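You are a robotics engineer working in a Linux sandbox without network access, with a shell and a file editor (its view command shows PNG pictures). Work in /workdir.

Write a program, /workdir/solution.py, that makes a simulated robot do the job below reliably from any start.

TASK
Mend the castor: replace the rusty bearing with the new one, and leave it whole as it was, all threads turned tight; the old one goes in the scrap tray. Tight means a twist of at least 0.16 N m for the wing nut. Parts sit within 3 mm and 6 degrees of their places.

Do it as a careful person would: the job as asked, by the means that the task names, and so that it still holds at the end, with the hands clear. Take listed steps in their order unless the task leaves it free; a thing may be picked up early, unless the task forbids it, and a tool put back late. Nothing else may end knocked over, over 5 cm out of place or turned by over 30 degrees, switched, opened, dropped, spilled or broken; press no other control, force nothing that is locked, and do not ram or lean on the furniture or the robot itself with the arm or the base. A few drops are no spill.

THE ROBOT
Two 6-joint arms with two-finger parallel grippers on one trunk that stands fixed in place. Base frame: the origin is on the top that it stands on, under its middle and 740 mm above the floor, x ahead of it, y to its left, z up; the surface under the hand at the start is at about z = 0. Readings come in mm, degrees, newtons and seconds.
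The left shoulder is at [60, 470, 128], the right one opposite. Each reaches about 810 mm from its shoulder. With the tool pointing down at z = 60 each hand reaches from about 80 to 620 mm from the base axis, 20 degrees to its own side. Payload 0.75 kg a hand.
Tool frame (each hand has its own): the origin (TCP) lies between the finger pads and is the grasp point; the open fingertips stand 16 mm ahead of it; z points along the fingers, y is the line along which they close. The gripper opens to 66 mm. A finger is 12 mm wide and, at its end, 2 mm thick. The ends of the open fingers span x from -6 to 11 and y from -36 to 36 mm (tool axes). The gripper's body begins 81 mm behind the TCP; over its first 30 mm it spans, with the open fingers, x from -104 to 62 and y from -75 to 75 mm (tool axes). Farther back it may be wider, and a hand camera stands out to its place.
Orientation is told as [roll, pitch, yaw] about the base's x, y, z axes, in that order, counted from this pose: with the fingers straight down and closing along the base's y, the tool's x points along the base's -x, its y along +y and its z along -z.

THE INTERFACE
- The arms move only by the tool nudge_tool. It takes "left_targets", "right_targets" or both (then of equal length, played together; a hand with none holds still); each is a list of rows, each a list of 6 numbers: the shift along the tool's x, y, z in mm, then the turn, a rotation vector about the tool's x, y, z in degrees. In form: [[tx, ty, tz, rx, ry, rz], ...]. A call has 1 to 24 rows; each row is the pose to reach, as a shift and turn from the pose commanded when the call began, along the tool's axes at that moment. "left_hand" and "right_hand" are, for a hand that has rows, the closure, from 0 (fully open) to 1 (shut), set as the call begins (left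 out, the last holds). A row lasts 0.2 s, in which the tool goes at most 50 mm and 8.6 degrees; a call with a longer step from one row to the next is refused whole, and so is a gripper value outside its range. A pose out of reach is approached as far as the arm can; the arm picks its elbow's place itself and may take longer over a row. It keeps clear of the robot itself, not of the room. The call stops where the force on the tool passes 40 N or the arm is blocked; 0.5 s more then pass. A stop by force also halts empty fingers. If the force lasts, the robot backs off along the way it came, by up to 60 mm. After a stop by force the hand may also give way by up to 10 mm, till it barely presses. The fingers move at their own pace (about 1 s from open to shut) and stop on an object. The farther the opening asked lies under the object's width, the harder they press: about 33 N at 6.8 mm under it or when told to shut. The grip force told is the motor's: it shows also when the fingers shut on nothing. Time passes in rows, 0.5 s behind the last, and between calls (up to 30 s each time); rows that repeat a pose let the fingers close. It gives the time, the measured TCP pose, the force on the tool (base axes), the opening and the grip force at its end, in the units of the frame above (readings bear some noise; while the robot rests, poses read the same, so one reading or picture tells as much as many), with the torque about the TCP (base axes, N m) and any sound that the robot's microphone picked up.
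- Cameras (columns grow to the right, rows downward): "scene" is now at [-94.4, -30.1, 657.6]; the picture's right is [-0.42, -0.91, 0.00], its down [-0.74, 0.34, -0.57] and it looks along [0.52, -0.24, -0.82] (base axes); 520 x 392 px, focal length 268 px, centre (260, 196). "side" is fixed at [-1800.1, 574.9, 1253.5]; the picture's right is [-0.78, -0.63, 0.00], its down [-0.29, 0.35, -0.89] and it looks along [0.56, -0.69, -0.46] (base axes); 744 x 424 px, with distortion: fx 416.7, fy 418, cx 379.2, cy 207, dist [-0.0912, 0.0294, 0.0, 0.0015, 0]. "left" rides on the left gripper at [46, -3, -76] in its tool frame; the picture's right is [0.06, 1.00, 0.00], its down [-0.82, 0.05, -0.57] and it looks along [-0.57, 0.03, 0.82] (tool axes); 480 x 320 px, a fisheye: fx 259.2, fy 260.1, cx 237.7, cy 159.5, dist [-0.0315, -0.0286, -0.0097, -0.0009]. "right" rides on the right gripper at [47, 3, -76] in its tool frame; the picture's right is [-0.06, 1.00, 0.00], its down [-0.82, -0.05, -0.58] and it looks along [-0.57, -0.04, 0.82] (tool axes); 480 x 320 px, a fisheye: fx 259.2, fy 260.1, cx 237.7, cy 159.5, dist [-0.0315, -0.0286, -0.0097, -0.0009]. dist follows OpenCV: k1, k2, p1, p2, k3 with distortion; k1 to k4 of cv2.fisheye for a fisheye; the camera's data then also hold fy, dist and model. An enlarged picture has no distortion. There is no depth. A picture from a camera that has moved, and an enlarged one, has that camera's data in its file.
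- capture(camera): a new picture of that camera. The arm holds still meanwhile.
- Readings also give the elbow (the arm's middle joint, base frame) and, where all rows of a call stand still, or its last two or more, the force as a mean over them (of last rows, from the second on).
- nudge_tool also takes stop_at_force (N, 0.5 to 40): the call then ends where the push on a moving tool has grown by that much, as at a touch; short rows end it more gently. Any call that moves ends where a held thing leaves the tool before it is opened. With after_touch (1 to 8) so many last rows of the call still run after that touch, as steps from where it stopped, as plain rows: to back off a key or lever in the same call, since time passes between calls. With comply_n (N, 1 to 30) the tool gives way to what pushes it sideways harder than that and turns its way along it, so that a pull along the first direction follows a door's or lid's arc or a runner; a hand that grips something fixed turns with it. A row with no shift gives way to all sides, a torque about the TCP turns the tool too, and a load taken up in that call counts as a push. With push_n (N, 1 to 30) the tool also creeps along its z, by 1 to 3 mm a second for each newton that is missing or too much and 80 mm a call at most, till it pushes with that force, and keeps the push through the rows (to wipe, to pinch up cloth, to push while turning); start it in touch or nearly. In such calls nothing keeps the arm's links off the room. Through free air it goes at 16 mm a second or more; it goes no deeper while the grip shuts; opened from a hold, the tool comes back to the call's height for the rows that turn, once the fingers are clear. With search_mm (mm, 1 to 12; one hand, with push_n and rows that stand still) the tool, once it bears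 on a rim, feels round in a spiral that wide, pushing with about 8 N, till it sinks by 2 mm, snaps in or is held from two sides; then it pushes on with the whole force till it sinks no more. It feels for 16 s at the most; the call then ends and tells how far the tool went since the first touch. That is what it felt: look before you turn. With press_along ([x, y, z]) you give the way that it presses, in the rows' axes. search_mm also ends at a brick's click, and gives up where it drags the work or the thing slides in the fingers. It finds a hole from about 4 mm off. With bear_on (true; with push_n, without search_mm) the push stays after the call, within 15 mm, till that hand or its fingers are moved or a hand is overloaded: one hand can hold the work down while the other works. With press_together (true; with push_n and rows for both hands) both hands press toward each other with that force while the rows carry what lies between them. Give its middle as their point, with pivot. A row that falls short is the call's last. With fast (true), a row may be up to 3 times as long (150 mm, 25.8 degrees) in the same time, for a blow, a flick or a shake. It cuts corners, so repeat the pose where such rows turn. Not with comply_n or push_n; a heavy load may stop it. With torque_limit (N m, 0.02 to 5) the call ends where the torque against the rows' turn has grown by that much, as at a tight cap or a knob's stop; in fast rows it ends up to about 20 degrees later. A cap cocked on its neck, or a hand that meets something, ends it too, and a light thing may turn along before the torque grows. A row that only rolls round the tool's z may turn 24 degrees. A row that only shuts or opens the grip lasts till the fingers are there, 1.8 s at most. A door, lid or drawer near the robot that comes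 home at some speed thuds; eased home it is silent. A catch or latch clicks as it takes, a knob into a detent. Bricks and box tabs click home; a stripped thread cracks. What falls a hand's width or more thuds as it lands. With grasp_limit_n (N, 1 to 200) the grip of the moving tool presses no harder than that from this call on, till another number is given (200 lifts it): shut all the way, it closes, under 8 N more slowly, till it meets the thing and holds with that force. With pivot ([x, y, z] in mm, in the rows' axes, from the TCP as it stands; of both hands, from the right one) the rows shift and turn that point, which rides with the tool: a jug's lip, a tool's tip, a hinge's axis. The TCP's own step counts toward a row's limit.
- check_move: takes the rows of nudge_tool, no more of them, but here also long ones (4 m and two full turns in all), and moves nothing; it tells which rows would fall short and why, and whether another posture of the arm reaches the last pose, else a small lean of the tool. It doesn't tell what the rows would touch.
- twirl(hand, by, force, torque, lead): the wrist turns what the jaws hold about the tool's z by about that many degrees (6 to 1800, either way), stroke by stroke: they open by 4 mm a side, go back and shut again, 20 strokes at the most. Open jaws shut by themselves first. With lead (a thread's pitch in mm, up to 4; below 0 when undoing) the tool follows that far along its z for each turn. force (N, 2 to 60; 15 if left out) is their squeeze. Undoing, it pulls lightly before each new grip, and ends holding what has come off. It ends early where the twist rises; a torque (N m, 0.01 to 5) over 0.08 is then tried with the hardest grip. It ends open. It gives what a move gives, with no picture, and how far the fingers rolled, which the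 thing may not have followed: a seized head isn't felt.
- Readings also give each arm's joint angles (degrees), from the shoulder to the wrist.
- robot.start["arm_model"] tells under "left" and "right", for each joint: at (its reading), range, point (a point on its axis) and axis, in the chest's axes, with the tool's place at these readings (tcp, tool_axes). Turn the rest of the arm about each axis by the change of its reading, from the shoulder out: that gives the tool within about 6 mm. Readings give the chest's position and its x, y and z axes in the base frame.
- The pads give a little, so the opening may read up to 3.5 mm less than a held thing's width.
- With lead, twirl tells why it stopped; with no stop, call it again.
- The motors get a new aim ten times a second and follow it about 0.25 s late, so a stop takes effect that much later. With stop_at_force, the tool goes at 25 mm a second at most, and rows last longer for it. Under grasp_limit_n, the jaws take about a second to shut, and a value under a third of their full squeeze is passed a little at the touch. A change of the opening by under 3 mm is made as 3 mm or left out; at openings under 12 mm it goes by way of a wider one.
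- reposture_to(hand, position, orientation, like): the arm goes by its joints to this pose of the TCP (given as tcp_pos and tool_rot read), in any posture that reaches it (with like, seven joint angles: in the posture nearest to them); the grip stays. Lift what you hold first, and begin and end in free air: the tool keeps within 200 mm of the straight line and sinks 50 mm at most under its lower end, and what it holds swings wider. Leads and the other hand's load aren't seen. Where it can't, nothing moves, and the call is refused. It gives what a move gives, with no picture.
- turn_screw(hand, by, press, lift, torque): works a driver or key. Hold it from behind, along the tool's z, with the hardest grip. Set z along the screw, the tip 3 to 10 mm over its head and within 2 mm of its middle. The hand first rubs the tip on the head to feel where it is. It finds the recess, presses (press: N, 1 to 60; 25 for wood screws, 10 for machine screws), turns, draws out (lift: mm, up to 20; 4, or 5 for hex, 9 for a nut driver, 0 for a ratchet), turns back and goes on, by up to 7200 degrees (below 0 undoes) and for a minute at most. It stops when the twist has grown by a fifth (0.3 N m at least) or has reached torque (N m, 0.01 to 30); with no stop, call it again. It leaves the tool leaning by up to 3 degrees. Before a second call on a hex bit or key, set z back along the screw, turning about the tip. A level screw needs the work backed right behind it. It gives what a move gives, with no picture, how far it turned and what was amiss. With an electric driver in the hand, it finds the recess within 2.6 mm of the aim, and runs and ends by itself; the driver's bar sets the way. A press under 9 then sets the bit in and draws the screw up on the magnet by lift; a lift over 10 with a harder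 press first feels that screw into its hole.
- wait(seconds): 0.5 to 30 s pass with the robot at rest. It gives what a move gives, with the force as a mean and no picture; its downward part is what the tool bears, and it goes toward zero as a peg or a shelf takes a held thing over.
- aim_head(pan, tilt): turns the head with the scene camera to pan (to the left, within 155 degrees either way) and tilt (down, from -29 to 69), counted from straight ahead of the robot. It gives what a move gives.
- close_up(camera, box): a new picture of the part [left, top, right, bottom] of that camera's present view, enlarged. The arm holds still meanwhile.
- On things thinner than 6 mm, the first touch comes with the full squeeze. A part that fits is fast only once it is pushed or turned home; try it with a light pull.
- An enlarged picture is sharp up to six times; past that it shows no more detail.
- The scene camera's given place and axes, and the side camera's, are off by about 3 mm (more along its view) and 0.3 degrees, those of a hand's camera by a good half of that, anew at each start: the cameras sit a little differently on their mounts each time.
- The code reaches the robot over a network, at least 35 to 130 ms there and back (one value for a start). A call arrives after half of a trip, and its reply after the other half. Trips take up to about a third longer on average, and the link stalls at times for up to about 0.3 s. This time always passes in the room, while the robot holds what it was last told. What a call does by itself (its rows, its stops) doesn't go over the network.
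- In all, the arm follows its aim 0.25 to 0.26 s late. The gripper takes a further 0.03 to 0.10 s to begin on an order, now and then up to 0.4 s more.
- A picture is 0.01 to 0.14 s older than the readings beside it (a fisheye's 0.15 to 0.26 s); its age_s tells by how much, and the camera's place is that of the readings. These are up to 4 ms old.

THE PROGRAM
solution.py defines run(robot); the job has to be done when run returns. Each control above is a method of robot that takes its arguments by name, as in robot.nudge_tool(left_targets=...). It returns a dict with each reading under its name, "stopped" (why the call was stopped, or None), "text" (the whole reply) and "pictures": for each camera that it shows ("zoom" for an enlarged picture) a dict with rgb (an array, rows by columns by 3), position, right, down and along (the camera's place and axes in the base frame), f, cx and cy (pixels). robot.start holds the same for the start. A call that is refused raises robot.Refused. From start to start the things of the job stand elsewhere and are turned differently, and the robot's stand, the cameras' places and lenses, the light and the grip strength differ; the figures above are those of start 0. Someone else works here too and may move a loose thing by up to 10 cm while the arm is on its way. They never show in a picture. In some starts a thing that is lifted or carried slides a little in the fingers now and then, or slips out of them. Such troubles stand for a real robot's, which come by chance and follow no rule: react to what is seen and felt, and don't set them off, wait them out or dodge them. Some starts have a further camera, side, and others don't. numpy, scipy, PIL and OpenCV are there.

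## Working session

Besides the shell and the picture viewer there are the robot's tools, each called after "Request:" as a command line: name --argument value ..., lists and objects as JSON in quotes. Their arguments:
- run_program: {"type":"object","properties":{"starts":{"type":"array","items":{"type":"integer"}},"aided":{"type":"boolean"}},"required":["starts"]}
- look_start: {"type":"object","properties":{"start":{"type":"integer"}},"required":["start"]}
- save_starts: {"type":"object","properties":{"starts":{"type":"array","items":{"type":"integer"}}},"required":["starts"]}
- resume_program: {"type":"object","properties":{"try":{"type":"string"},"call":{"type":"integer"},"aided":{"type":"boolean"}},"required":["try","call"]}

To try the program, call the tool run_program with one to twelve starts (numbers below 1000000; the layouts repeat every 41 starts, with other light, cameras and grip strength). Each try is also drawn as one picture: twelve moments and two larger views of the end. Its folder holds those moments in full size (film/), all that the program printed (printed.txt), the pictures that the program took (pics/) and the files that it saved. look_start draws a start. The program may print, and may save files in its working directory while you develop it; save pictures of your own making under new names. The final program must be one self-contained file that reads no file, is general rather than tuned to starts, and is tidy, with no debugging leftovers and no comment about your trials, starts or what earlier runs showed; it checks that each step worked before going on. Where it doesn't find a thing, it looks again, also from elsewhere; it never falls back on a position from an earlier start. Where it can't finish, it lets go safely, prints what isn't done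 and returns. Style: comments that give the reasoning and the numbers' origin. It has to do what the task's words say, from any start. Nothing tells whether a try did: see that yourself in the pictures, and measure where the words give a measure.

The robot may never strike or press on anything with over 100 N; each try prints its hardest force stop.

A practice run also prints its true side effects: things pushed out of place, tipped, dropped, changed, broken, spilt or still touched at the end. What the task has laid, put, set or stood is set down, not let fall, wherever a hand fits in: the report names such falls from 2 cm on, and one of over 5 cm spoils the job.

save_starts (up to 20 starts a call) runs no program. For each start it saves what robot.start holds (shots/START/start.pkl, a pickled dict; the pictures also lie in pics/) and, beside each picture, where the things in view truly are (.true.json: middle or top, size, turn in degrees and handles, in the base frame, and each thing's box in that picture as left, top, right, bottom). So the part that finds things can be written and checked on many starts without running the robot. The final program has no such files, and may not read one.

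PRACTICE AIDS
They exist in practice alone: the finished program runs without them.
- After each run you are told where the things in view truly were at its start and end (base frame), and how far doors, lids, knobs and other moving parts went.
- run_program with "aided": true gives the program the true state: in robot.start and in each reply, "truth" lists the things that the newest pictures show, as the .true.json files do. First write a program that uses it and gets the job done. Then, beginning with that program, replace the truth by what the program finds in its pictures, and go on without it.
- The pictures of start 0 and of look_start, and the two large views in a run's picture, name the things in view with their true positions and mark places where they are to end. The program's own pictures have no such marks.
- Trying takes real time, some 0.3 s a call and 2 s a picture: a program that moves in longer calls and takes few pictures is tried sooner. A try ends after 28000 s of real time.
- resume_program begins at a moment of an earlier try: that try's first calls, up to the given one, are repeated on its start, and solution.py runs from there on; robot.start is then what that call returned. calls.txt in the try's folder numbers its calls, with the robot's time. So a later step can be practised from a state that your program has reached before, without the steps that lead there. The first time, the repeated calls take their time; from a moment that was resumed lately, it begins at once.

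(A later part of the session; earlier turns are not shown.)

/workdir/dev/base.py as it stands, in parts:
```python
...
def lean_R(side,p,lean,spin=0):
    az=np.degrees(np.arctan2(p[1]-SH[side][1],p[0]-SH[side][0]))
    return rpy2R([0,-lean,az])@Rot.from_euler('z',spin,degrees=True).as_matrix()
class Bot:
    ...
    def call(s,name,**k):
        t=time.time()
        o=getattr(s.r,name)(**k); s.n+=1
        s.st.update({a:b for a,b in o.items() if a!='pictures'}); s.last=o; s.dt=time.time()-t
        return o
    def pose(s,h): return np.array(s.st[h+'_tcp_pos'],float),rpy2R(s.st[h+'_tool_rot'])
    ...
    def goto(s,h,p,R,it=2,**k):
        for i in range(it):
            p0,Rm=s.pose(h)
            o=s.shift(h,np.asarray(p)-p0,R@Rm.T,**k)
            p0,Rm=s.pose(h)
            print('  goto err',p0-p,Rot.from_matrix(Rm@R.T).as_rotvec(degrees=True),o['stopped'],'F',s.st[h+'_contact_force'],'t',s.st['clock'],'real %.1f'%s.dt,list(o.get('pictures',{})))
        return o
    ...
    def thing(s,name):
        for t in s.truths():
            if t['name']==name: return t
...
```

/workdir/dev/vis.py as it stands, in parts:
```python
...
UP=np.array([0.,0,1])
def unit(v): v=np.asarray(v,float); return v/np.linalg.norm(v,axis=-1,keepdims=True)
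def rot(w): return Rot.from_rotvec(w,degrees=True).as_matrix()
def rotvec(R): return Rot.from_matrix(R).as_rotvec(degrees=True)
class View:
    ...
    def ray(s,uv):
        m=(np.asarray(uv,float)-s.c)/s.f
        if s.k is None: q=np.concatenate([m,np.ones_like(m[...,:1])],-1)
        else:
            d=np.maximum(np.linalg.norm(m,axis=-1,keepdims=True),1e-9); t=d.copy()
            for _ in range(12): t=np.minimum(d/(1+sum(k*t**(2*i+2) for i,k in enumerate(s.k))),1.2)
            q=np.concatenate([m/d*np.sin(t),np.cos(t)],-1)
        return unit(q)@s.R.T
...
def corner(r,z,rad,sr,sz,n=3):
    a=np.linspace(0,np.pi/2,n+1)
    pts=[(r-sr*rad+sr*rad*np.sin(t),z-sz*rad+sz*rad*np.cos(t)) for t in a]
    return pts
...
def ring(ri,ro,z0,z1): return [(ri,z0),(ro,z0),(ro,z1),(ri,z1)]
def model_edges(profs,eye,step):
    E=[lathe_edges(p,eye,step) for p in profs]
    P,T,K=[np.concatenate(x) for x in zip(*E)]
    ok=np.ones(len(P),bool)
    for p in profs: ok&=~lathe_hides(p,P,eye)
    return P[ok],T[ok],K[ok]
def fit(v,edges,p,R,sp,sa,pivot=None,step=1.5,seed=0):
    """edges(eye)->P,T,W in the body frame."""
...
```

```bash
cd /workdir/dev; for r in $(ls -d ../runs/* | tail -2); do python3 v2.py $r > /tmp/$(basename $r).txt & done; wait; cat /tmp/0*_start1.txt; head -28 /tmp/0*_start0.txt
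```

```text
0     q 0.80 read [-54.   -1.7 200.1] true [-53.2 -10.2 198.6] d [ 0.8 -8.5 -1.5] rot [-1.5 -3.3] [54.3  2.7 94.4 -0.1 62.8 -0.1]
t4    q 0.81 read [-54.3   1.8 199.2] true [-53.6  -7.4 197.8] d [ 0.7 -9.2 -1.4] rot [-1.4 -3.4] [53.8  2.8 94.4  0.1 62.9 -0.3]
t4    q 0.82 read [-54.6   6.  198.5] true [-54.1  -2.1 196.9] d [ 0.5 -8.1 -1.6] rot [-1.6 -3.3] [53.1  2.8 94.5  0.4 62.9 -0.9]
t4    q 0.83 read [-54.6  10.3 197.8] true [-54.1   1.9 196. ] d [ 0.6 -8.4 -1.8] rot [-1.6 -3.4] [52.4  2.9 94.6  0.7 62.9 -1.8]
t4    q 0.81 read [-54.9  14.4 197.7] true [-54.3   6.3 196.2] d [ 0.6 -8.  -1.5] rot [-1.6 -3.4] [51.8  2.9 94.6  0.9 62.9 -2.4]
t4    q 0.82 read [-55.3  18.5 197.7] true [-54.7  10.9 196.2] d [ 0.5 -7.6 -1.5] rot [-1.7 -3.5] [51.2  2.9 94.6  1.2 62.9 -3.1]
t-4   q 0.82 read [-55.4  18.5 197.5] true [-54.8  11.  195.9] d [ 0.6 -7.6 -1.6] rot [-1.7 -3.4] [51.2  2.9 94.6  1.2 62.9 -3.1]
t-4   q 0.82 read [-55.2  14.6 197.3] true [-54.7   7.3 195.6] d [ 0.5 -7.3 -1.7] rot [-1.6 -3.4] [51.8  2.9 94.6  0.9 62.9 -2.4]
t-4   q 0.82 read [-55.2  10.6 197.2] true [-54.6   3.5 195.8] d [ 0.6 -7.2 -1.4] rot [-1.7 -3.4] [52.4  2.9 94.7  0.6 62.9 -1.7]
t-4   q 0.82 read [-55.2   7.2 196.9] true [-54.4  -0.4 195.4] d [ 0.8 -7.6 -1.5] rot [-1.6 -3.3] [53.   2.9 94.7  0.4 62.8 -1.1]
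t-4   q 0.82 read [-55.2   2.2 196.9] true [-54.5  -5.7 195.1] d [ 0.7 -7.9 -1.8] rot [-1.6 -3.3] [53.7  2.9 94.7  0.1 62.8 -0.3]
t-4   q 0.82 read [-55.3  -1.4 196.8] true [-54.8 -10.  194.9] d [ 0.5 -8.7 -1.9] rot [-1.4 -3.3] [54.3  2.9 94.7 -0.1 62.8  0.3]
t-4   q 0.80 read [-55.5  -4.6 196.9] true [-54.8 -13.3 195.1] d [ 0.6 -8.7 -1.8] rot [-1.5 -3.2] [54.8  2.9 94.8 -0.3 62.8  1. ]
t-4   q 0.81 read [-55.5  -8.9 196.6] true [-54.9 -17.4 194.8] d [ 0.6 -8.5 -1.8] rot [-1.5 -3.3] [55.5  2.8 94.8 -0.5 62.8  1.6]
t-4   q 0.82 read [-55.6 -13.  196.6] true [-55.  -21.3 194.4] d [ 0.6 -8.3 -2.2] rot [-1.5 -3.2] [56.1  2.8 94.8 -0.8 62.8  2.4]
t4    q 0.82 read [-55.5 -13.6 196.5] true [-55.  -22.3 194.5] d [ 0.5 -8.8 -2. ] rot [-1.6 -3.2] [56.1  2.9 94.8 -0.7 62.8  2.3]
t4    q 0.81 read [-55.7  -9.4 196.4] true [-55.1 -18.5 194.2] d [ 0.7 -9.2 -2.2] rot [-1.6 -3.3] [55.5  2.9 94.8 -0.5 62.9  1.6]
t4    q 0.79 read [-55.5  -5.3 196. ] true [-54.8 -14.3 194.1] d [ 0.7 -8.9 -1.9] rot [-1.5 -3.3] [54.9  2.9 94.8 -0.3 62.9  1. ]
t4    q 0.80 read [-55.5  -1.5 196.2] true [-54.8 -10.1 194.2] d [ 0.6 -8.6 -2. ] rot [-1.4 -3.3] [54.3  2.9 94.8 -0.1 62.9  0.3]
t4    q 0.81 read [-55.3   2.1 196.1] true [-54.7  -6.7 194.2] d [ 0.5 -8.9 -1.9] rot [-1.4 -3.4] [53.7  2.9 94.7  0.2 62.9 -0.4]
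t4    q 0.81 read [-55.3   6.2 195.8] true [-54.8  -2.4 194. ] d [ 0.5 -8.6 -1.8] rot [-1.5 -3.4] [53.1  3.  94.7  0.4 62.9 -1. ]
t-25  q 0.81 read [-55.9 -16.  196. ] true [-55.2 -23.8 193.8] d [ 0.7 -7.8 -2.2] rot [-1.6 -3.2] [56.5  2.9 94.8 -0.8 62.9  2.6]
t25   q 0.82 read [-55.6   7.3 195.9] true [-54.9  -2.9 194.1] d [  0.7 -10.2  -1.8] rot [-1.5 -3.3] [53.   3.  94.8  0.3 62.9 -0.9]
t-10  q 0.82 read [-55.5   0.2 195.8] true [-54.9  -7.  193.9] d [ 0.6 -7.2 -1.9] rot [-1.5 -3.3] [54.   3.  94.8  0.  62.9  0. ]
t10   q 0.81 read [-55.5   6.8 195.6] true [-54.8  -2.4 193.8] d [ 0.7 -9.1 -1.8] rot [-1.5 -3.4] [53.   3.  94.8  0.4 62.9 -1. ]
t-8   q 0.83 read [-55.6   3.6 195.6] true [-55.   -3.8 193.8] d [ 0.5 -7.4 -1.8] rot [-1.6 -3.3] [53.5  3.  94.8  0.2 62.9 -0.5]
u-5   q 0.82 read [-58.8   3.1 190.3] true [-57.4  -5.4 189. ] d [ 1.4 -8.5 -1.3] rot [-1.5 -3.5] [53.6  2.9 95.8  0.1 62.7 -0.3]
u-5   q 0.82 read [-63.3   2.9 190.5] true [-62.4  -5.7 188.4] d [ 0.8 -8.5 -2.1] rot [-1.6 -3.4] [53.6  2.  96.8  0.1 62.5 -0.4]
u-5   q 0.82 read [-68.5   2.8 190. ] true [-67.3  -5.3 187.8] d [ 1.2 -8.1 -2.2] rot [-1.6 -3.4] [53.6  1.1 98.1  0.1 62.1 -0.3]
u-5   q 0.81 read [-72.9   2.7 190.7] true [-71.6  -5.6 188.7] d [ 1.3 -8.3 -2. ] rot [-1.6 -3.5] [53.6  0.2 99.   0.1 62.  -0.3]
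u5    q 0.81 read [-72.7   2.5 191.7] true [-72.4  -5.9 188.5] d [ 0.2 -8.4 -3.2] rot [-1.6 -3.3] [53.7  0.2 98.9  0.1 62.  -0.3]
u5    q 0.80 read [-68.1   2.3 193.1] true [-67.9  -5.9 191. ] d [ 0.2 -8.2 -2.1] rot [-1.7 -3.3] [53.7  0.8 97.9  0.1 62.1 -0.3]
u5    q 0.80 read [-63.5   2.3 192.8] true [-63.3  -5.9 190.6] d [ 0.3 -8.3 -2.2] rot [-1.6 -3.4] [53.7  1.7 96.9  0.1 62.3 -0.3]
u5    q 0.83 read [-58.2   2.2 193.3] true [-57.6  -6.1 191.4] d [ 0.6 -8.3 -1.9] rot [-1.6 -3.4] [53.7  2.7 95.6  0.1 62.7 -0.2]
u5    q 0.81 read [-53.2   2.  192.6] true [-52.9  -6.3 190.3] d [ 0.3 -8.3 -2.3] rot [-1.5 -3.3] [53.7  3.6 94.4  0.1 62.9 -0.2]
u-5   q 0.81 read [-53.3   2.1 192.8] true [-52.7  -6.2 191. ] d [ 0.6 -8.3 -1.8] rot [-1.6 -3.3] [53.7  3.6 94.4  0.1 62.9 -0.2]
z5    q 0.81 read [-55.7   2.1 192.1] true [-54.6  -6.4 190. ] d [ 1.  -8.4 -2.1] rot [-1.5 -3.4] [53.7  3.6 94.4  0.1 63.6 -0.2]
z5    q 0.82 read [-56.4   2.1 194.8] true [-55.5  -6.4 192.3] d [ 0.9 -8.5 -2.5] rot [-1.6 -3.4] [53.7  3.6 93.8  0.1 64.6 -0.2]
z5    q 0.81 read [-56.3   2.2 199.1] true [-55.7  -6.3 196.6] d [ 0.7 -8.5 -2.5] rot [-1.5 -3.3] [53.7  3.5 93.1  0.1 65.4 -0.2]
z5    q 0.80 read [-56.6   2.  204.7] true [-56.   -6.8 202.5] d [ 0.6 -8.8 -2.2] rot [-1.5 -3.2] [53.7  3.4 92.2  0.1 66.4 -0.2]
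z-5   q 0.81 read [-54.1   2.2 205.7] true [-53.8  -6.4 203.9] d [ 0.3 -8.6 -1.8] rot [-1.5 -3.1] [53.8  3.4 92.2  0.1 65.7 -0.2]
z-5   q 0.81 read [-54.1   2.  202.1] true [-53.4  -6.4 201. ] d [ 0.7 -8.5 -1.1] rot [-1.5 -3.2] [53.8  3.3 93.   0.1 64.8 -0.2]
z-5   q 0.82 read [-54.3   2.1 198. ] true [-53.5  -6.4 196.6] d [ 0.8 -8.4 -1.4] rot [-1.5 -3.2] [53.8  3.3 93.8  0.1 63.9 -0.2]
z-5   q 0.82 read [-54.7   1.9 193.9] true [-53.8  -6.6 192.3] d [ 1.  -8.5 -1.6] rot [-1.5 -3.3] [53.8  3.3 94.7  0.1 63.  -0.2]
z-5   q 0.82 read [-54.3   1.8 191.2] true [-53.3  -6.4 190.8] d [ 1.  -8.2 -0.4] rot [-1.5 -3.4] [53.8  3.3 95.2  0.1 62.1 -0.2]
wait  q 0.82 read [-55.2   1.5 189.4] true [-54.4  -6.7 187.4] d [ 0.8 -8.2 -2. ] rot [-1.5 -3.4] [53.8  3.3 95.6  0.1 62.  -0.2]
0:    q 0.79 read [-54.5   3.1 198.5] true [-57.    1.5 198.6] d [-2.5 -1.5  0.1] rot [ 1.2 -0.9] [61.7  4.  93.1  0.1 62.8  0.1]
t4:   q 0.80 read [-54.7   3.1 197.7] true [-57.3   1.2 197.1] d [-2.6 -1.9 -0.6] rot [ 1.2 -0.8] [61.7  4.1 93.1  0.1 62.9  0.1]
t4:   q 0.80 read [-55.1   7.7 197.5] true [-57.8   5.7 197. ] d [-2.7 -2.1 -0.5] rot [ 1.2 -0.8] [62.4  4.1 93.1 -0.1 63.   0.8]
t4:   q 0.82 read [-55.2  11.5 197.1] true [-58.2   9.8 196.5] d [-3.  -1.6 -0.6] rot [ 1.2 -0.8] [63.   4.1 93.1 -0.3 63.   1.4]
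t4:   q 0.81 read [-55.5  16.1 197.5] true [-58.4  13.8 196.8] d [-2.9 -2.3 -0.7] rot [ 1.2 -0.8] [63.7  4.1 93.1 -0.6 63.   2.3]
t4:   q 0.83 read [-55.4  19.7 197.1] true [-58.4  17.7 196.5] d [-3.  -2.  -0.6] rot [ 1.1 -0.8] [64.2  4.1 93.2 -0.8 63.   2.8]
t-4:  q 0.83 read [-55.3  19.4 197. ] true [-58.3  18.3 196.3] d [-3.  -1.1 -0.7] rot [ 1.1 -0.8] [64.2  4.1 93.2 -0.8 63.   2.8]
t-4:  q 0.82 read [-55.4  14.4 197.1] true [-58.3  13.  196.4] d [-3.  -1.4 -0.7] rot [ 1.1 -0.9] [63.5  4.1 93.2 -0.6 63.   2.1]
t-4:  q 0.81 read [-55.3  10.8 196.7] true [-58.    9.6 196.3] d [-2.7 -1.2 -0.4] rot [ 1.2 -0.8] [62.9  4.1 93.2 -0.4 63.   1.5]
t-4:  q 0.80 read [-55.3   6.6 196.7] true [-57.9   6.  196.1] d [-2.6 -0.6 -0.6] rot [ 1.1 -0.8] [62.3  4.1 93.2 -0.2 63.   0.8]
t-4:  q 0.81 read [-55.4   2.8 196.5] true [-57.8   1.5 196. ] d [-2.3 -1.3 -0.5] rot [ 1.2 -0.7] [61.7  4.2 93.2  0.1 63.   0.2]
t-4:  q 0.81 read [-55.2  -0.4 196.5] true [-57.7  -1.8 196. ] d [-2.5 -1.5 -0.5] rot [ 1.2 -0.8] [61.2  4.2 93.2  0.3 63.  -0.5]
t-4:  q 0.81 read [-55.4  -5.4 196.3] true [-57.8  -5.9 195.6] d [-2.4 -0.6 -0.7] rot [ 1.3 -0.8] [60.5  4.2 93.2  0.6 63.  -1.2]
t-4:  q 0.83 read [-55.3  -8.7 196.1] true [-57.6 -10.3 195.6] d [-2.3 -1.6 -0.5] rot [ 1.3 -0.8] [59.9  4.2 93.2  0.8 63.  -1.9]
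t-4:  q 0.82 read [-55.5 -13.4 196.2] true [-57.6 -14.4 195.7] d [-2.1 -1.  -0.5] rot [ 1.4 -0.8] [59.3  4.2 93.2  1.1 63.  -2.6]
t4:   q 0.83 read [-55.5 -13.1 196.1] true [-57.6 -15.1 195.6] d [-2.  -2.  -0.5] rot [ 1.3 -0.8] [59.3  4.2 93.2  1.1 63.  -2.6]
t4:   q 0.82 read [-55.4  -7.8 196.1] true [-57.6 -10.2 195.7] d [-2.1 -2.4 -0.4] rot [ 1.3 -0.8] [60.   4.2 93.2  0.8 63.  -1.9]
t4:   q 0.82 read [-55.3  -4.1 196. ] true [-57.6  -6.7 195.5] d [-2.4 -2.6 -0.5] rot [ 1.2 -0.8] [60.6  4.2 93.2  0.6 63.  -1.2]
t4:   q 0.81 read [-55.3  -0.2 195.9] true [-57.9  -2.1 195.4] d [-2.6 -1.9 -0.5] rot [ 1.2 -0.8] [61.2  4.2 93.3  0.4 63.  -0.6]
t4:   q 0.80 read [-55.5   3.9 195.7] true [-58.1   2.  195.1] d [-2.5 -1.9 -0.6] rot [ 1.2 -0.8] [61.8  4.2 93.3  0.2 63.   0.1]
t4:   q 0.82 read [-55.7   7.2 195.9] true [-58.4   5.4 195.2] d [-2.7 -1.8 -0.7] rot [ 1.2 -0.8] [62.4  4.2 93.3 -0.1 63.   0.8]
t-25: q 0.83 read [-55.9 -15.7 195.4] true [-58.1 -13.2 195. ] d [-2.2  2.5 -0.4] rot [ 1.3 -0.9] [58.9  4.2 93.3  1.  63.  -2.7]
t25:  q 0.81 read [-55.7   8.5 195.5] true [-58.3   5.  194.8] d [-2.7 -3.4 -0.7] rot [ 1.3 -0.8] [62.5  4.2 93.3  0.  63.   0.7]
t-10: q 0.80 read [-55.7   0.  195.4] true [-58.4  -0.3 194.6] d [-2.7 -0.3 -0.8] rot [ 1.2 -0.9] [61.3  4.2 93.3  0.2 63.  -0.3]
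t10:  q 0.82 read [-55.8   8.2 195.4] true [-58.6   4.7 194.6] d [-2.8 -3.5 -0.8] rot [ 1.2 -0.9] [62.5  4.2 93.3 -0.1 63.   0.8]
t-8:  q 0.80 read [-55.7   2.2 195.4] true [-58.3   2.8 194.9] d [-2.5  0.6 -0.5] rot [ 1.1 -0.9] [61.6  4.2 93.3  0.1 63.   0.1]
u-5:  q 0.80 read [-58.3   2.2 191. ] true [-60.4   0.6 191. ] d [-2.1 -1.6 -0. ] rot [ 1.2 -1. ] [61.6  4.2 94.1  0.1 62.9  0. ]
u-5:  q 0.82 read [-63.6   2.  191. ] true [-65.5   0.3 190.3] d [-1.9 -1.6 -0.7] rot [ 1.2 -0.9] [61.6  3.2 95.3  0.2 62.7  0. ]
```

```bash
cd /workdir/dev; cat > kin.py <<'E'
class Kin:
    J6=[0,1,3,4,5,6]
    def __init__(s,model,chest,axes):
        A=np.array(axes,float).T
        s.q0=np.array(model['at'],float)[s.J6]; s.lim=np.array(model['range'],float)[s.J6]
        s.pt=np.array(model['point'],float)[s.J6]@A.T+chest; s.ax=np.array(model['axis'],float)[s.J6]@A.T
        s.ax/=np.linalg.norm(s.ax,axis=1,keepdims=True)
        s.p0=A@model['tcp']+chest; u,_,vt=np.linalg.svd(A@np.array(model['tool_axes']).T); s.R0=u@vt
    def fk(s,q):
        R=np.eye(3); t=np.zeros(3); pts=[];axs=[]
        M=Rot.from_rotvec(s.ax*(q-s.q0)[:,None],degrees=True).as_matrix()
        for m,pt,ax in zip(M,s.pt,s.ax):
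            pts.append(R@pt+t); axs.append(R@ax); t=t+R@(pt-m@pt); R=R@m
        p=R@s.p0+t; axs=np.array(axs)
        return p,R@s.R0,np.vstack([np.cross(axs,p-np.array(pts)).T*np.pi/180,axs.T])
    def ik(s,q,p,R,n=8):
        q=np.array(q,float)
        for _ in range(n):
            p0,Rm,J=s.fk(q); e=np.r_[p-p0,Rot.from_matrix(R@Rm.T).as_rotvec(degrees=True)]
            q+=np.linalg.solve(J.T@J+1e-4*np.eye(6),J.T@e)
        return q
E
cat > e5.py <<'E'
def run(robot):
    b=Bot(robot); C=np.array(b.thing('wing nut')['centre'][:2]); c=np.r_[C,0]
    h='left' if C[1]>0 else 'right'
    K=Kin(b.st['arm_model'][h],np.array(b.st['chest position']),b.st['chest axes'])
    T=c+[0,0,270]; b.goto(h,T,lean_R(h,T,15),it=1)
    rec=[]
    def meas():
        q=np.array(b.st[h+'_joint angles'])[K.J6]; p,R=b.pose(h); qq=K.ik(q,p,R); J=K.fk(qq)[2]
        tau=J[:3].T@np.array(b.st[h+'_contact_force'])*.18/np.pi+J[3:].T@np.array(b.st[h+'_ft_torque'])
        return q,qq,tau
    qc=meas()[1]; print(meas())
    sg=np.array([1,-1,-1,1,1,1.])
    for k in [1.5]+[-.15]*12+[.15]*12+[-.5]*4+[.5]*4+[-1.2,1.2,-1.2,1.2,0,0]:
        p0,Ra,_=K.fk(qc); qc=qc+k*sg; p1,Rb,_=K.fk(qc)
        row=np.r_[Ra.T@(p1-p0),Rot.from_matrix(Ra.T@Rb).as_rotvec(degrees=True)]
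        b.call('nudge_tool',**{h+'_targets':[list(row*f) for f in ((1,) if abs(k)<.6 else (.2,.6,.9,1))]})
        q,qq,tau=meas(); rec.append((k,(qc-qq)*sg,tau*sg,qq*sg))
    pickle.dump(rec,open('rec.pkl','wb'))
E
cat base.py kin.py e5.py > ../solution.py
```

```text
(no output)
```

Request:
run_program --starts '[1,0,42,83]' --aided true

```text
start 1: the program ran to its end; ended at 39 s after 40 calls; force stops 0; side effects: none; picture: runs/009_start1/film.png
truly, at the start (base frame, mm): new bearing middle [126.0, -77.0, 5.0], turned 18.0 degrees; top race middle [350.0, 70.0, 141.0], turned -90.0 degrees; dust cover middle [350.0, 70.0, 151.0], turned -90.0 degrees; steel sleeve middle [350.0, 70.0, 172.0], turned -90.0 degrees; red bumper middle [350.0, 70.0, 168.0], turned -90.0 degrees; thick washer middle [350.0, 70.0, 190.0], turned -90.0 degrees; wing nut middle [350.0, 70.0, 206.0], turned -90.0 degrees; rusty bearing middle [350.0, 70.0, 133.0], turned -90.0 degrees; castor scrap top [330.0, -230.0, 4.0], turned -90.0 degrees; letter o tile middle [320.0, 515.0, 29.0], turned -90.0 degrees; rupee tile middle [235.0, 515.0, 29.0], turned -90.0 degrees; figure nine tile middle [320.0, 585.0, 29.0], turned -90.0 degrees; letter y tile middle [235.0, 585.0, 29.0], turned -90.0 degrees; figure one tile middle [405.0, 585.0, 29.0], turned -90.0 degrees; tile stand middle [320.0, 585.0, 8.0], turned -90.0 degrees; letter i tile middle [320.0, 655.0, 29.0], turned -90.0 degrees
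truly, at the end (base frame, mm): new bearing middle [126.0, -77.0, 5.0], turned 18.0 degrees; top race middle [350.0, 70.0, 141.0], turned -90.0 degrees; dust cover middle [350.0, 70.0, 151.0], turned -90.0 degrees; steel sleeve middle [350.0, 70.0, 172.0], turned -90.0 degrees; red bumper middle [350.0, 70.0, 168.0], turned -90.0 degrees; thick washer middle [350.0, 70.0, 190.0], turned -90.0 degrees; wing nut middle [350.0, 70.0, 206.0], turned -90.0 degrees; rusty bearing middle [350.0, 70.0, 133.0], turned -90.0 degrees; castor scrap top [330.0, -230.0, 4.0], turned -90.0 degrees; green pump head middle [277.0, -660.0, 14.0], turned -90.0 degrees; pump spring middle [410.0, -705.0, 34.0], turned -90.0 degrees; scrap tray middle [330.0, -230.0, 14.0], turned -90.0 degrees; leaflet middle [551.0, -216.0, 133.0], turned -82.0 degrees; screw collar middle [290.0, -745.0, 14.0], turned -90.0 degrees; draining block middle [410.0, -735.0, 20.0], turned -90.0 degrees; pump plunger middle [410.0, -760.0, 41.0], turned -90.0 degrees
  goto err [-0.5  2.6 -5.3] [1.3 0.4 0.6] None F [-8.0, 10.3, -7.3] t 3.4 real 1.9 []
(array([54.2, 18.5, 59. , -0.7, 88.8,  0.5]), array([54.2, 18.5, 59. , -0.6, 88.9,  0.5]), array([0.1, 1.8, 4.1, 0.2, 2.9, 0.1]))

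start 0: the program ran to its end; ended at 36 s after 40 calls; force stops 0; side effects: none; picture: runs/009_start0/film.png
truly, at the start (base frame, mm): new bearing middle [234.0, -193.0, 5.0], turned 34.0 degrees; top race middle [300.0, -30.0, 141.0], turned -90.0 degrees; dust cover middle [300.0, -30.0, 151.0], turned -90.0 degrees; steel sleeve middle [300.0, -30.0, 172.0], turned -90.0 degrees; red bumper middle [300.0, -30.0, 168.0], turned -90.0 degrees; thick washer middle [300.0, -30.0, 190.0], turned -90.0 degrees; wing nut middle [300.0, -30.0, 206.0], turned -90.0 degrees; rusty bearing middle [300.0, -30.0, 133.0], turned -90.0 degrees; castor scrap top [280.0, -330.0, 4.0], turned -90.0 degrees; figure nine tile middle [270.0, 485.0, 29.0], turned -90.0 degrees; figure one tile middle [355.0, 485.0, 29.0], turned -90.0 degrees; letter o tile middle [270.0, 415.0, 29.0], turned -90.0 degrees; letter i tile middle [270.0, 555.0, 29.0], turned -90.0 degrees; letter y tile middle [185.0, 485.0, 29.0], turned -90.0 degrees; tile stand middle [270.0, 485.0, 8.0], turned -90.0 degrees; rupee tile middle [185.0, 415.0, 29.0], turned -90.0 degrees
truly, at the end (base frame, mm): new bearing middle [234.0, -193.0, 5.0], turned 34.0 degrees; top race middle [300.0, -30.0, 141.0], turned -90.0 degrees; dust cover middle [300.0, -30.0, 151.0], turned -90.0 degrees; red bumper middle [300.0, -30.0, 168.0], turned -90.0 degrees; thick washer middle [300.0, -30.0, 190.0], turned -90.0 degrees; wing nut middle [300.0, -30.0, 206.0], turned -90.0 degrees; rusty bearing middle [300.0, -30.0, 133.0], turned -90.0 degrees; castor scrap top [280.0, -330.0, 4.0], turned -90.0 degrees; figure nine tile middle [270.0, 485.0, 29.0], turned -90.0 degrees; figure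 one tile middle [355.0, 485.0, 29.0], turned -90.0 degrees; letter o tile middle [270.0, 415.0, 29.0], turned -90.0 degrees; letter i tile middle [270.0, 555.0, 29.0], turned -90.0 degrees; letter y tile middle [185.0, 485.0, 29.0], turned -90.0 degrees; tile stand middle [270.0, 485.0, 8.0], turned -90.0 degrees; rupee tile middle [185.0, 415.0, 29.0], turned -90.0 degrees; letter p tile middle [185.0, 555.0, 29.0], turned -90.0 degrees
  goto err [ 1.3 -3.  -3.3] [-1.   0.  -0.5] None F [-6.6, -11.9, -7.2] t 2.8 real 1.5 []
(array([61.3, 20.2, 56.1, -0.6, 89.8,  0.3]), array([61.3, 20.1, 56.2, -0.6, 89.7,  0.3]), array([-0.1,  1.8,  4.3, -0.1,  3.1,  0.1]))

start 42: the program ran to its end; ended at 36 s after 40 calls; force stops 0; side effects: none; picture: runs/009_start42/film.png
truly, at the start (base frame, mm): new bearing middle [126.0, -77.0, 5.0], turned 18.0 degrees; top race middle [350.0, 70.0, 141.0], turned -90.0 degrees; dust cover middle [350.0, 70.0, 151.0], turned -90.0 degrees; steel sleeve middle [350.0, 70.0, 172.0], turned -90.0 degrees; red bumper middle [350.0, 70.0, 168.0], turned -90.0 degrees; thick washer middle [350.0, 70.0, 190.0], turned -90.0 degrees; wing nut middle [350.0, 70.0, 206.0], turned -90.0 degrees; rusty bearing middle [350.0, 70.0, 133.0], turned -90.0 degrees; castor scrap top [330.0, -230.0, 4.0], turned -90.0 degrees; letter o tile middle [320.0, 515.0, 29.0], turned -90.0 degrees; rupee tile middle [235.0, 515.0, 29.0], turned -90.0 degrees; figure nine tile middle [320.0, 585.0, 29.0], turned -90.0 degrees; letter y tile middle [235.0, 585.0, 29.0], turned -90.0 degrees; figure one tile middle [405.0, 585.0, 29.0], turned -90.0 degrees; tile stand middle [320.0, 585.0, 8.0], turned -90.0 degrees; letter i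 tile middle [320.0, 655.0, 29.0], turned -90.0 degrees
truly, at the end (base frame, mm): new bearing middle [126.0, -77.0, 5.0], turned 18.0 degrees; top race middle [350.0, 70.0, 141.0], turned -90.0 degrees; dust cover middle [350.0, 70.0, 151.0], turned -90.0 degrees; steel sleeve middle [350.0, 70.0, 172.0], turned -90.0 degrees; red bumper middle [350.0, 70.0, 168.0], turned -90.0 degrees; thick washer middle [350.0, 70.0, 190.0], turned -90.0 degrees; wing nut middle [350.0, 70.0, 206.0], turned -90.0 degrees; rusty bearing middle [350.0, 70.0, 133.0], turned -90.0 degrees; castor scrap top [330.0, -230.0, 4.0], turned -90.0 degrees; green pump head middle [277.0, -660.0, 14.0], turned -90.0 degrees; pump spring middle [410.0, -705.0, 34.0], turned -90.0 degrees; scrap tray middle [330.0, -230.0, 14.0], turned -90.0 degrees; leaflet middle [551.0, -216.0, 133.0], turned -82.0 degrees; screw collar middle [290.0, -745.0, 14.0], turned -90.0 degrees; draining block middle [410.0, -735.0, 20.0], turned -90.0 degrees; pump plunger middle [410.0, -760.0, 41.0], turned -90.0 degrees
  goto err [ 2.3  3.4 -6.2] [1.4 0.1 0.6] None F [-6.3, 10.6, -6.4] t 3.3 real 1.8 []
(array([53.9, 18.6, 59. , -0.9, 88.7,  0.2]), array([54. , 18.6, 58.9, -0.9, 88.7,  0.2]), array([-0.7,  1.7,  3.9, -0.2,  2.9,  0.1]))

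start 83: the program ran to its end; ended at 40 s after 40 calls; force stops 0; side effects: none; picture: runs/009_start83/film.png
truly, at the start (base frame, mm): new bearing middle [126.0, -77.0, 5.0], turned 18.0 degrees; top race middle [350.0, 70.0, 141.0], turned -90.0 degrees; dust cover middle [350.0, 70.0, 151.0], turned -90.0 degrees; steel sleeve middle [350.0, 70.0, 172.0], turned -90.0 degrees; red bumper middle [350.0, 70.0, 168.0], turned -90.0 degrees; thick washer middle [350.0, 70.0, 190.0], turned -90.0 degrees; wing nut middle [350.0, 70.0, 206.0], turned -90.0 degrees; rusty bearing middle [350.0, 70.0, 133.0], turned -90.0 degrees; castor scrap top [330.0, -230.0, 4.0], turned -90.0 degrees; letter o tile middle [320.0, 515.0, 29.0], turned -90.0 degrees; rupee tile middle [235.0, 515.0, 29.0], turned -90.0 degrees; figure nine tile middle [320.0, 585.0, 29.0], turned -90.0 degrees; letter y tile middle [235.0, 585.0, 29.0], turned -90.0 degrees; figure one tile middle [405.0, 585.0, 29.0], turned -90.0 degrees; tile stand middle [320.0, 585.0, 8.0], turned -90.0 degrees; letter i tile middle [320.0, 655.0, 29.0], turned -90.0 degrees
truly, at the end (base frame, mm): new bearing middle [126.0, -77.0, 5.0], turned 18.0 degrees; top race middle [350.0, 70.0, 141.0], turned -90.0 degrees; dust cover middle [350.0, 70.0, 151.0], turned -90.0 degrees; steel sleeve middle [350.0, 70.0, 172.0], turned -90.0 degrees; red bumper middle [350.0, 70.0, 168.0], turned -90.0 degrees; thick washer middle [350.0, 70.0, 190.0], turned -90.0 degrees; wing nut middle [350.0, 70.0, 206.0], turned -90.0 degrees; rusty bearing middle [350.0, 70.0, 133.0], turned -90.0 degrees; castor scrap top [330.0, -230.0, 4.0], turned -90.0 degrees; green pump head middle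 [277.0, -660.0, 14.0], turned -90.0 degrees; pump spring middle [410.0, -705.0, 34.0], turned -90.0 degrees; scrap tray middle [330.0, -230.0, 14.0], turned -90.0 degrees; leaflet middle [551.0, -216.0, 133.0], turned -82.0 degrees; screw collar middle [290.0, -745.0, 14.0], turned -90.0 degrees; draining block middle [410.0, -735.0, 20.0], turned -90.0 degrees; pump plunger middle [410.0, -760.0, 41.0], turned -90.0 degrees
  goto err [ 1.   3.3 -6.7] [1.4 0.2 0.4] None F [-7.0, 10.8, -7.0] t 3.4 real 1.9 []
(array([54. , 18.4, 59.5, -0.8, 88.3,  0.2]), array([54. , 18.4, 59.5, -0.8, 88.4,  0.2]), array([-0.4,  1.6,  4. , -0.1,  2.7,  0.1]))
```

```bash
cd /workdir/dev; python3 - <<'E'
import pickle,glob,numpy as np
np.set_printoptions(precision=2,suppress=True,linewidth=160,floatmode='fixed',sign=' ')
for n,f in enumerate(sorted(glob.glob('../runs/009*/rec.pkl'))):
    r=pickle.load(open(f,'rb')); print(f)
    lag=np.array([x[1] for x in r]);tau=np.array([x[2] for x in r])
    if n==1:
        for i,x in enumerate(r): print('%5.2f'%x[0],x[1]-lag.mean(0),x[2],x[3]-r[max(i-1,0)][3])
    up=[22,23,24,31,32,34,36];dn=[10,11,12,27,28,33,35]
    print('d',(lag[up].mean(0)-lag[dn].mean(0))/2,'sd',lag[up].std(0),'f',(tau[up].mean(0)-tau[dn].mean(0))/2,'tb',(tau[up].mean(0)+tau[dn].mean(0))/2)
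E
```

```text
../runs/009_start0/rec.pkl
d [ 0.21  0.70  0.28  0.20 -0.09  0.21] sd [ 0.06  0.12  0.12  0.09  0.12  0.11] f [-0.32 -1.77 -1.00 -0.21 -0.04 -0.07] tb [ 0.03 -0.38 -0.01  0.02 -0.18 -0.00]
../runs/009_start1/rec.pkl
 1.50 [ 0.23  0.62  0.37  0.34 -0.07  0.26] [-0.25 -2.55 -1.50 -0.23 -0.09 -0.15] [ 0.00  0.00  0.00  0.00  0.00  0.00]
-0.15 [ 0.07  0.35  0.32  0.10  0.06  0.10] [ 0.25 -0.71  1.33  0.03 -1.52 -0.04] [ 0.01  0.12 -0.09  0.09 -0.28  0.01]
-0.15 [-0.13  0.24  0.10 -0.03  0.28 -0.09] [ 0.11  0.91  3.63 -0.01 -2.81  0.00] [ 0.04 -0.04  0.07 -0.02 -0.37  0.04]
-0.15 [-0.31  0.03 -0.02 -0.08 -0.21 -0.27] [ 0.02 -0.19  0.35  0.12 -0.34  0.08] [ 0.03  0.07 -0.03 -0.10  0.34  0.03]
-0.15 [-0.27 -0.08 -0.11 -0.29  0.15 -0.14] [ 0.31  0.28  1.27  0.20 -1.09  0.15] [-0.19 -0.04 -0.06  0.06 -0.50 -0.29]
-0.15 [-0.21 -0.29 -0.13 -0.39  0.16 -0.08] [ 0.52  1.40  2.43  0.30 -1.41  0.12] [-0.21  0.06 -0.13 -0.05 -0.16 -0.20]
-0.15 [-0.29 -0.42 -0.29 -0.06 -0.09 -0.18] [-0.17  0.31 -0.45 -0.04  0.51 -0.06] [-0.07 -0.02  0.01 -0.48  0.10 -0.06]
-0.15 [-0.35 -0.53 -0.45 -0.21 -0.10 -0.33] [ 0.44  1.64  1.91  0.18 -0.81 -0.02] [-0.09 -0.04  0.00 -0.00 -0.14  0.01]
-0.15 [-0.34 -0.65 -0.31 -0.13  0.06 -0.24] [ 0.51  2.03  2.04  0.31 -0.71  0.14] [-0.16 -0.04 -0.28 -0.23 -0.31 -0.24]
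-0.15 [-0.26 -0.74 -0.07 -0.24  0.36 -0.17] [ 0.53  1.94  0.99  0.26  0.14  0.07] [-0.23 -0.05 -0.39 -0.04 -0.45 -0.22]
-0.15 [-0.40 -0.74 -0.15 -0.11  0.13 -0.22] [ 0.06  0.70 -0.21  0.13  0.64  0.13] [-0.01 -0.16 -0.07 -0.27  0.08 -0.10]
-0.15 [-0.34 -0.60 -0.36 -0.29 -0.09 -0.27] [ 0.29  0.56 -0.64  0.18  0.89  0.03] [-0.21 -0.29  0.05  0.03  0.07 -0.10]
-0.15 [-0.36 -0.72 -0.24 -0.20  0.16 -0.21] [ 0.15  1.90  1.97  0.14 -0.70  0.18] [-0.13 -0.03 -0.27 -0.24 -0.40 -0.21]
 0.15 [-0.12 -0.55 -0.05 -0.07  0.18  0.04] [ 0.18 -0.69 -1.91  0.12  1.31  0.02] [-0.09 -0.03 -0.04  0.02  0.13 -0.09]
 0.15 [ 0.03 -0.39  0.03 -0.02 -0.23  0.20] [-0.30 -1.93 -3.86 -0.16  2.45 -0.02] [ 0.00 -0.01  0.08  0.10  0.57 -0.01]
 0.15 [ 0.17 -0.24  0.12  0.13 -0.14  0.34] [-0.06 -1.73 -3.53 -0.06  2.26 -0.04] [ 0.01 -0.00  0.06 -0.00  0.06  0.01]
 0.15 [ 0.28 -0.12  0.11  0.04 -0.08  0.26] [-0.61 -0.83 -0.90 -0.34  0.48 -0.09] [ 0.04  0.03  0.16  0.24  0.09  0.23]
 0.15 [ 0.24  0.11  0.07  0.11 -0.15  0.32] [-0.80 -1.66 -2.79 -0.38  1.63 -0.12] [ 0.19 -0.08  0.19  0.08  0.22  0.08]
 0.15 [ 0.39  0.17  0.32 -0.02  0.01  0.39] [ 0.18 -1.40 -1.64 -0.02  0.68 -0.12] [-0.00  0.09 -0.10  0.28 -0.01  0.09]
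 0.15 [ 0.22  0.31 -0.02  0.11 -0.33  0.22] [-0.09 -2.37 -2.89 -0.05  1.31 -0.08] [ 0.33  0.00  0.49  0.02  0.49  0.32]
 0.15 [ 0.29  0.35  0.16  0.24  0.43  0.11] [-0.36  1.04  3.94 -0.27 -3.01 -0.14] [ 0.07  0.12 -0.02  0.02 -0.60  0.26]
 0.15 [ 0.11  0.44  0.28  0.37  0.39 -0.07] [-0.02 -0.80  1.07 -0.11 -1.51 -0.13] [ 0.33  0.06  0.03  0.02  0.18  0.32]
 0.15 [ 0.26  0.50  0.49  0.11  0.13  0.08] [-0.01 -3.14 -2.51 -0.07  0.55  0.03] [ 0.01  0.09 -0.07  0.41  0.41  0.00]
 0.15 [ 0.22  0.64  0.43  0.23  0.06 -0.05] [-0.47 -2.27 -1.31 -0.31  0.08 -0.10] [ 0.19  0.01  0.21  0.03  0.22  0.28]
 0.15 [ 0.37  0.72  0.37  0.08  0.03  0.11] [-0.44 -2.74 -1.67 -0.23 -0.02 -0.00] [-0.01  0.07  0.21  0.30  0.17 -0.01]
-0.50 [-0.26  0.19 -0.17  0.10 -0.04 -0.42] [ 0.04  0.56  2.35  0.10 -1.82  0.11] [ 0.13  0.02  0.04 -0.52 -0.42  0.03]
-0.50 [-0.07 -0.23 -0.38 -0.27 -0.08 -0.25] [ 0.37  0.25  0.14  0.25 -0.07  0.10] [-0.69 -0.08 -0.29 -0.13 -0.46 -0.67]
-0.50 [-0.23 -0.71 -0.36 -0.41 -0.04 -0.24] [-0.39  2.37  2.09 -0.04 -0.58  0.16] [-0.33 -0.02 -0.52 -0.37 -0.54 -0.51]
-0.50 [-0.23 -0.75 -0.28 -0.36  0.19 -0.19] [ 0.41  1.19  0.28  0.27  0.32  0.09] [-0.50 -0.46 -0.57 -0.55 -0.74 -0.56]
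 0.50 [ 0.29 -0.14  0.03  0.07 -0.18  0.25] [-0.45 -1.74 -3.47 -0.26  2.20 -0.10] [-0.02 -0.11  0.19  0.08  0.88  0.06]
 0.50 [ 0.20  0.34 -0.03  0.20 -0.27  0.19] [-0.18 -2.41 -2.88 -0.13  1.29 -0.02] [ 0.59  0.02  0.56  0.36  0.59  0.56]
 0.50 [ 0.25  0.80 -0.04  0.16 -0.31  0.06] [-0.22 -2.48 -1.65 -0.15  0.15 -0.09] [ 0.45  0.04  0.51  0.55  0.54  0.63]
 0.50 [ 0.30  0.60  0.44  0.18  0.18  0.52] [-0.34 -2.08 -1.02 -0.25 -0.27 -0.12] [ 0.45  0.70  0.02  0.48  0.01  0.04]
-1.20 [-0.25 -0.48 -0.72 -0.20 -0.28 -0.34] [ 0.32  1.94  2.00  0.23 -0.71  0.14] [-0.65 -0.12 -0.04 -0.82 -0.74 -0.34]
 1.20 [ 0.27  0.69  0.26  0.06 -0.11  0.19] [-0.12 -2.18 -1.36 -0.17  0.07 -0.10] [ 0.69  0.03  0.22  0.94  1.03  0.66]
-1.20 [-0.22 -0.57 -0.19 -0.36  0.17 -0.12] [ 0.68  1.64  2.07  0.38 -0.94  0.14] [-0.71  0.06 -0.76 -0.79 -1.47 -0.88]
 1.20 [ 0.13  0.67  0.13  0.49 -0.17  0.06] [-0.79 -2.46 -1.59 -0.38  0.08 -0.10] [ 0.85 -0.04  0.89  0.35  1.54  1.01]
 0.00 [ 0.16  0.59  0.22  0.29 -0.05  0.09] [-0.20 -1.41 -0.24 -0.21 -0.49 -0.09] [-0.02  0.08 -0.10  0.20 -0.12 -0.02]
 0.00 [ 0.16  0.61  0.13  0.29 -0.12  0.09] [-0.56 -1.29 -0.03 -0.34 -0.62 -0.12] [ 0.00 -0.02  0.09  0.00  0.07  0.00]
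d [ 0.27  0.66  0.31  0.23 -0.03  0.18] sd [ 0.07  0.09  0.18  0.14  0.16  0.17] f [-0.28 -1.98 -1.33 -0.20  0.12 -0.10] tb [-0.06 -0.50 -0.25 -0.02 -0.03  0.03]
../runs/009_start42/rec.pkl
d [ 0.24  0.56  0.36  0.24  0.10  0.20] sd [ 0.11  0.13  0.20  0.13  0.22  0.05] f [-0.38 -1.37 -0.43 -0.25 -0.38 -0.10] tb [-0.02 -0.34 -0.16 -0.02 -0.05  0.00]
../runs/009_start83/rec.pkl
d [ 0.28  0.61  0.33  0.20  0.09  0.25] sd [ 0.13  0.16  0.22  0.12  0.26  0.17] f [-0.16 -1.47 -0.59 -0.16 -0.29 -0.10] tb [-0.07 -0.12  0.26 -0.03 -0.30  0.01]
```

```bash
cd /workdir/dev; cat > arm.py <<'E'
DOWN=np.diag([-1.,1.,-1.])
def tool_axes(heading,lean,spin=0.):
    return rot([0,0,heading])@rot([0,-lean,0])@DOWN@rot([0,0,spin])
class Link:
    def __init__(s,robot):
        s.robot=robot; s.state=dict(robot.start); s.log=[]; s.n=0
    def __call__(s,name,**k):
        o=getattr(s.robot,name)(**k); s.state.update(o); s.n+=1; return o
    def keep(s,tag,pic,**k):
        s.log.append(dict(tag=tag,pic=dict(pic),n=s.n,st={a:b for a,b in s.state.items() if a not in('arm_model','text','pictures')},**k))
    def save(s): pickle.dump(s.log,open('log.pkl','wb'))
    def thing(s,name):
        for t in s.state.get('truth',[]):
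            if t['name']==name: return t
PLAY=np.array([.25,.58,.30,.2,.08,.2])
class Hand:
    def __init__(s,link,side):
        s.link=link; s.side=side; st=link.state
        s.kin=Kin(st['arm_model'][side],np.array(st['chest position']),st['chest axes'])
        s.shoulder=s.kin.pt[1]; s.lag=np.zeros(6); s.E=np.eye(3); s.d=np.zeros(3); s.mount=np.zeros(3)
    def get(s,k): return np.array(s.link.state[s.side+'_'+k],float)
    def read(s): return s.get('tcp_pos'),Rot.from_euler('xyz',s.get('tool_rot'),degrees=True).as_matrix()@DOWN
    def pose(s):
        p,R=s.read(); return p+s.d,s.E@R
    def joints(s): return s.kin.ik(s.get('joint angles')[Kin.J6],*s.read(),n=2)
    def heading(s,p): return np.degrees(np.arctan2(p[1]-s.shoulder[1],p[0]-s.shoulder[0]))
    def axes(s,p,lean,spin=0): return tool_axes(s.heading(p),lean,spin)
    def move(s,p,R=None,speed=150,turn=30,hold=0,grip=None,**k):
        p0,R0=s.read(); p1=np.asarray(p,float)-s.d; R1=R0 if R is None else s.E.T@R
        w=rotvec(R1@R0.T); dist=np.linalg.norm(p1-p0)
        T=max(1.5*dist/speed,1.5*np.linalg.norm(w)/turn,np.sqrt(6*dist/250))
        n=int(np.clip(np.ceil(T/.2),1,24-hold)); t=np.arange(1,n+1)/n; t=t*t*(3-2*t)
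        return s.follow([(p0+(p1-p0)*f,rot(w*f)@R0) for f in t],hold,grip,**k)
    def follow(s,path,hold=0,grip=None,**k):
        q0=s.joints(); Q=[q0]
        for p,R in path: Q.append(s.kin.ik(Q[-1],p,R,n=3))
        pc,Rc,_=s.kin.fk(q0+s.lag); rows=[]; lag=s.lag.copy()
        for i in range(1,len(Q)):
            ahead=Q[min(i+2,len(Q)-1)]-Q[max(min(i-1,len(Q)-4),0)]
            lag=lag+(np.sign(ahead)*PLAY-lag)*np.clip((abs(ahead)-.03)/.05,0,1)
            p,R,_=s.kin.fk(Q[i]+lag); rows.append([float(x) for x in np.r_[Rc.T@(p-pc),rotvec(Rc.T@R)]])
        if grip is not None: k[s.side+'_hand']=float(np.clip(1-grip/66,0,1))
        o=s.link('nudge_tool',**{s.side+'_targets':rows+rows[-1:]*hold},**k)
        s.lag=np.clip(Q[-1]+lag-s.joints(),-PLAY,PLAY)
        return o
    def goto(s,p,R=None,tol=1.,tries=4,**k):
        R=s.pose()[1] if R is None else R
        for i in range(tries):
            o=s.move(p,R,**k); k.pop('grip',None)
            if o['stopped'] or np.linalg.norm(s.pose()[0]-p)<tol: break
        return o
    def grip(s,gap,rows=1,**k):
        return s.link('nudge_tool',**{s.side+'_targets':[[0.]*6]*rows,s.side+'_hand':float(np.clip(1-gap/66,0,1))},**k)
    def look(s,box=None,tag=''):
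        if box is None: pic=s.link('capture',camera=s.side)['pictures'][s.side]
        else: pic=s.link('close_up',camera=s.side,box=[float(b) for b in box])['pictures']['zoom']
        s.link.keep(tag,pic,E=s.E.copy(),d=s.d.copy(),mount=s.mount.copy(),side=s.side)
        v=View(pic); p,R=s.read()
        v.p=p+s.d+s.E@(v.p-p+R@s.mount); v.R=s.E@v.R
        return v
    def correct(s,seen_p,seen_R,true_p):
        p=s.pose()[0]; s.d=s.d+seen_R.T@(p-seen_p)+true_p-p; s.E=seen_R.T@s.E
E
cat > mod.py <<'E'
bumper=[(12.5,157)]+corner(29,157,3.5,1,-1)+corner(29,179,3.5,1,1)[::-1]+[(16,179),(12.5,177)]
STACK=[ring(0,24,119,128),ring(7,26,128,137),ring(7,28,137,145),[(7,145),(29,145),(29,151),(28.7,152.2),(27.5,153),(14,157),(7,157)],bumper,ring(7,11,157,187),ring(7,18,187,193),[(6.3,193.5),(11.7,193.5),(9.8,208),(6.3,208)],ring(0,5.5,128,212)]
def edges_of(M):
    def edges(eye):
        P,T,K=model_edges(M,eye,2); return P,T,np.where(K,1,.5)
    return edges
def sight(h,C,M=STACK,first=False,tag='',box=[120,0,360,240]):
    v=h.look(box,tag); p=C
    if first:
        rgb=v.rgb.astype(float); m=(rgb[...,0]>1.8*rgb[...,1])&(rgb[...,0]>1.7*rgb[...,2])&(rgb[...,2]>.7*rgb[...,1])
        lab,n=ndi.label(m); k=np.argmax(np.bincount(lab.ravel())[1:])+1; c=ndi.center_of_mass(lab==k)[::-1]
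        B=C+[0,0,168.]; p=v.p+v.ray(c)*np.linalg.norm(B-v.p)-[0,0,168]
    r=fit(v,edges_of(M),p,np.eye(3),4 if first else 3,[3,3,0] if first else [1,1,0],pivot=[0,0,168])
    if first: r=fit(v,edges_of(M),r['p'],r['R'],2,[2,2,0],pivot=[0,0,168])
    h.correct(r['p'],r['R'],C)
    print('  sight',tag,'q %.2f'%r['q'],'x',r['x'][:5],'d',h.d,'E',rotvec(h.E),'tcp',h.pose()[0]-C,'t',h.link.state['clock'])
    return r
E
cat > e6.py <<'E'
def run(robot):
    b=Link(robot); C=np.r_[b.thing('wing nut')['centre'][:2],0]
    h=Hand(b,'left' if C[1]>0 else 'right'); u=unit((C-h.shoulder)*[1,1,0]); t=np.cross(UP,u)
    R=h.axes(C,15); h.goto(C+[0,0,260]-60*u,R,tries=1); T=C+[0,0,215]-50*u; h.goto(T,R,tries=1,hold=3)
    sight(h,C,first=True); rng=np.random.default_rng(0); out=[]
    for i in range(16):
        P=T+rng.normal(size=3)*(6 if i%2 else 2)
        e=[]
        for k in range(3):
            h.move(P,R); e.append(np.array([u,t,UP])@(h.pose()[0]-P))
        out.append(np.linalg.norm(e,axis=1))
        if i<5: print(*e)
    print('rms after 1,2,3 moves',np.sqrt((np.array(out)**2).mean(0)),'max',np.max(out,0))
    for k in (30,-30):
        h.move(T+t*k,R)
        for i in range(4): sight(h,C)
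E
cat > mk.sh <<'E'
#!/bin/sh
cd /workdir/dev; (echo 'import pickle,time'; cat vis.py; echo 'np.set_printoptions(precision=1,suppress=True,linewidth=160)'; cat kin.py arm.py mod.py $1) > ../solution.py
E
chmod +x mk.sh; ./mk.sh e6.py
```

```text
(no output)
```

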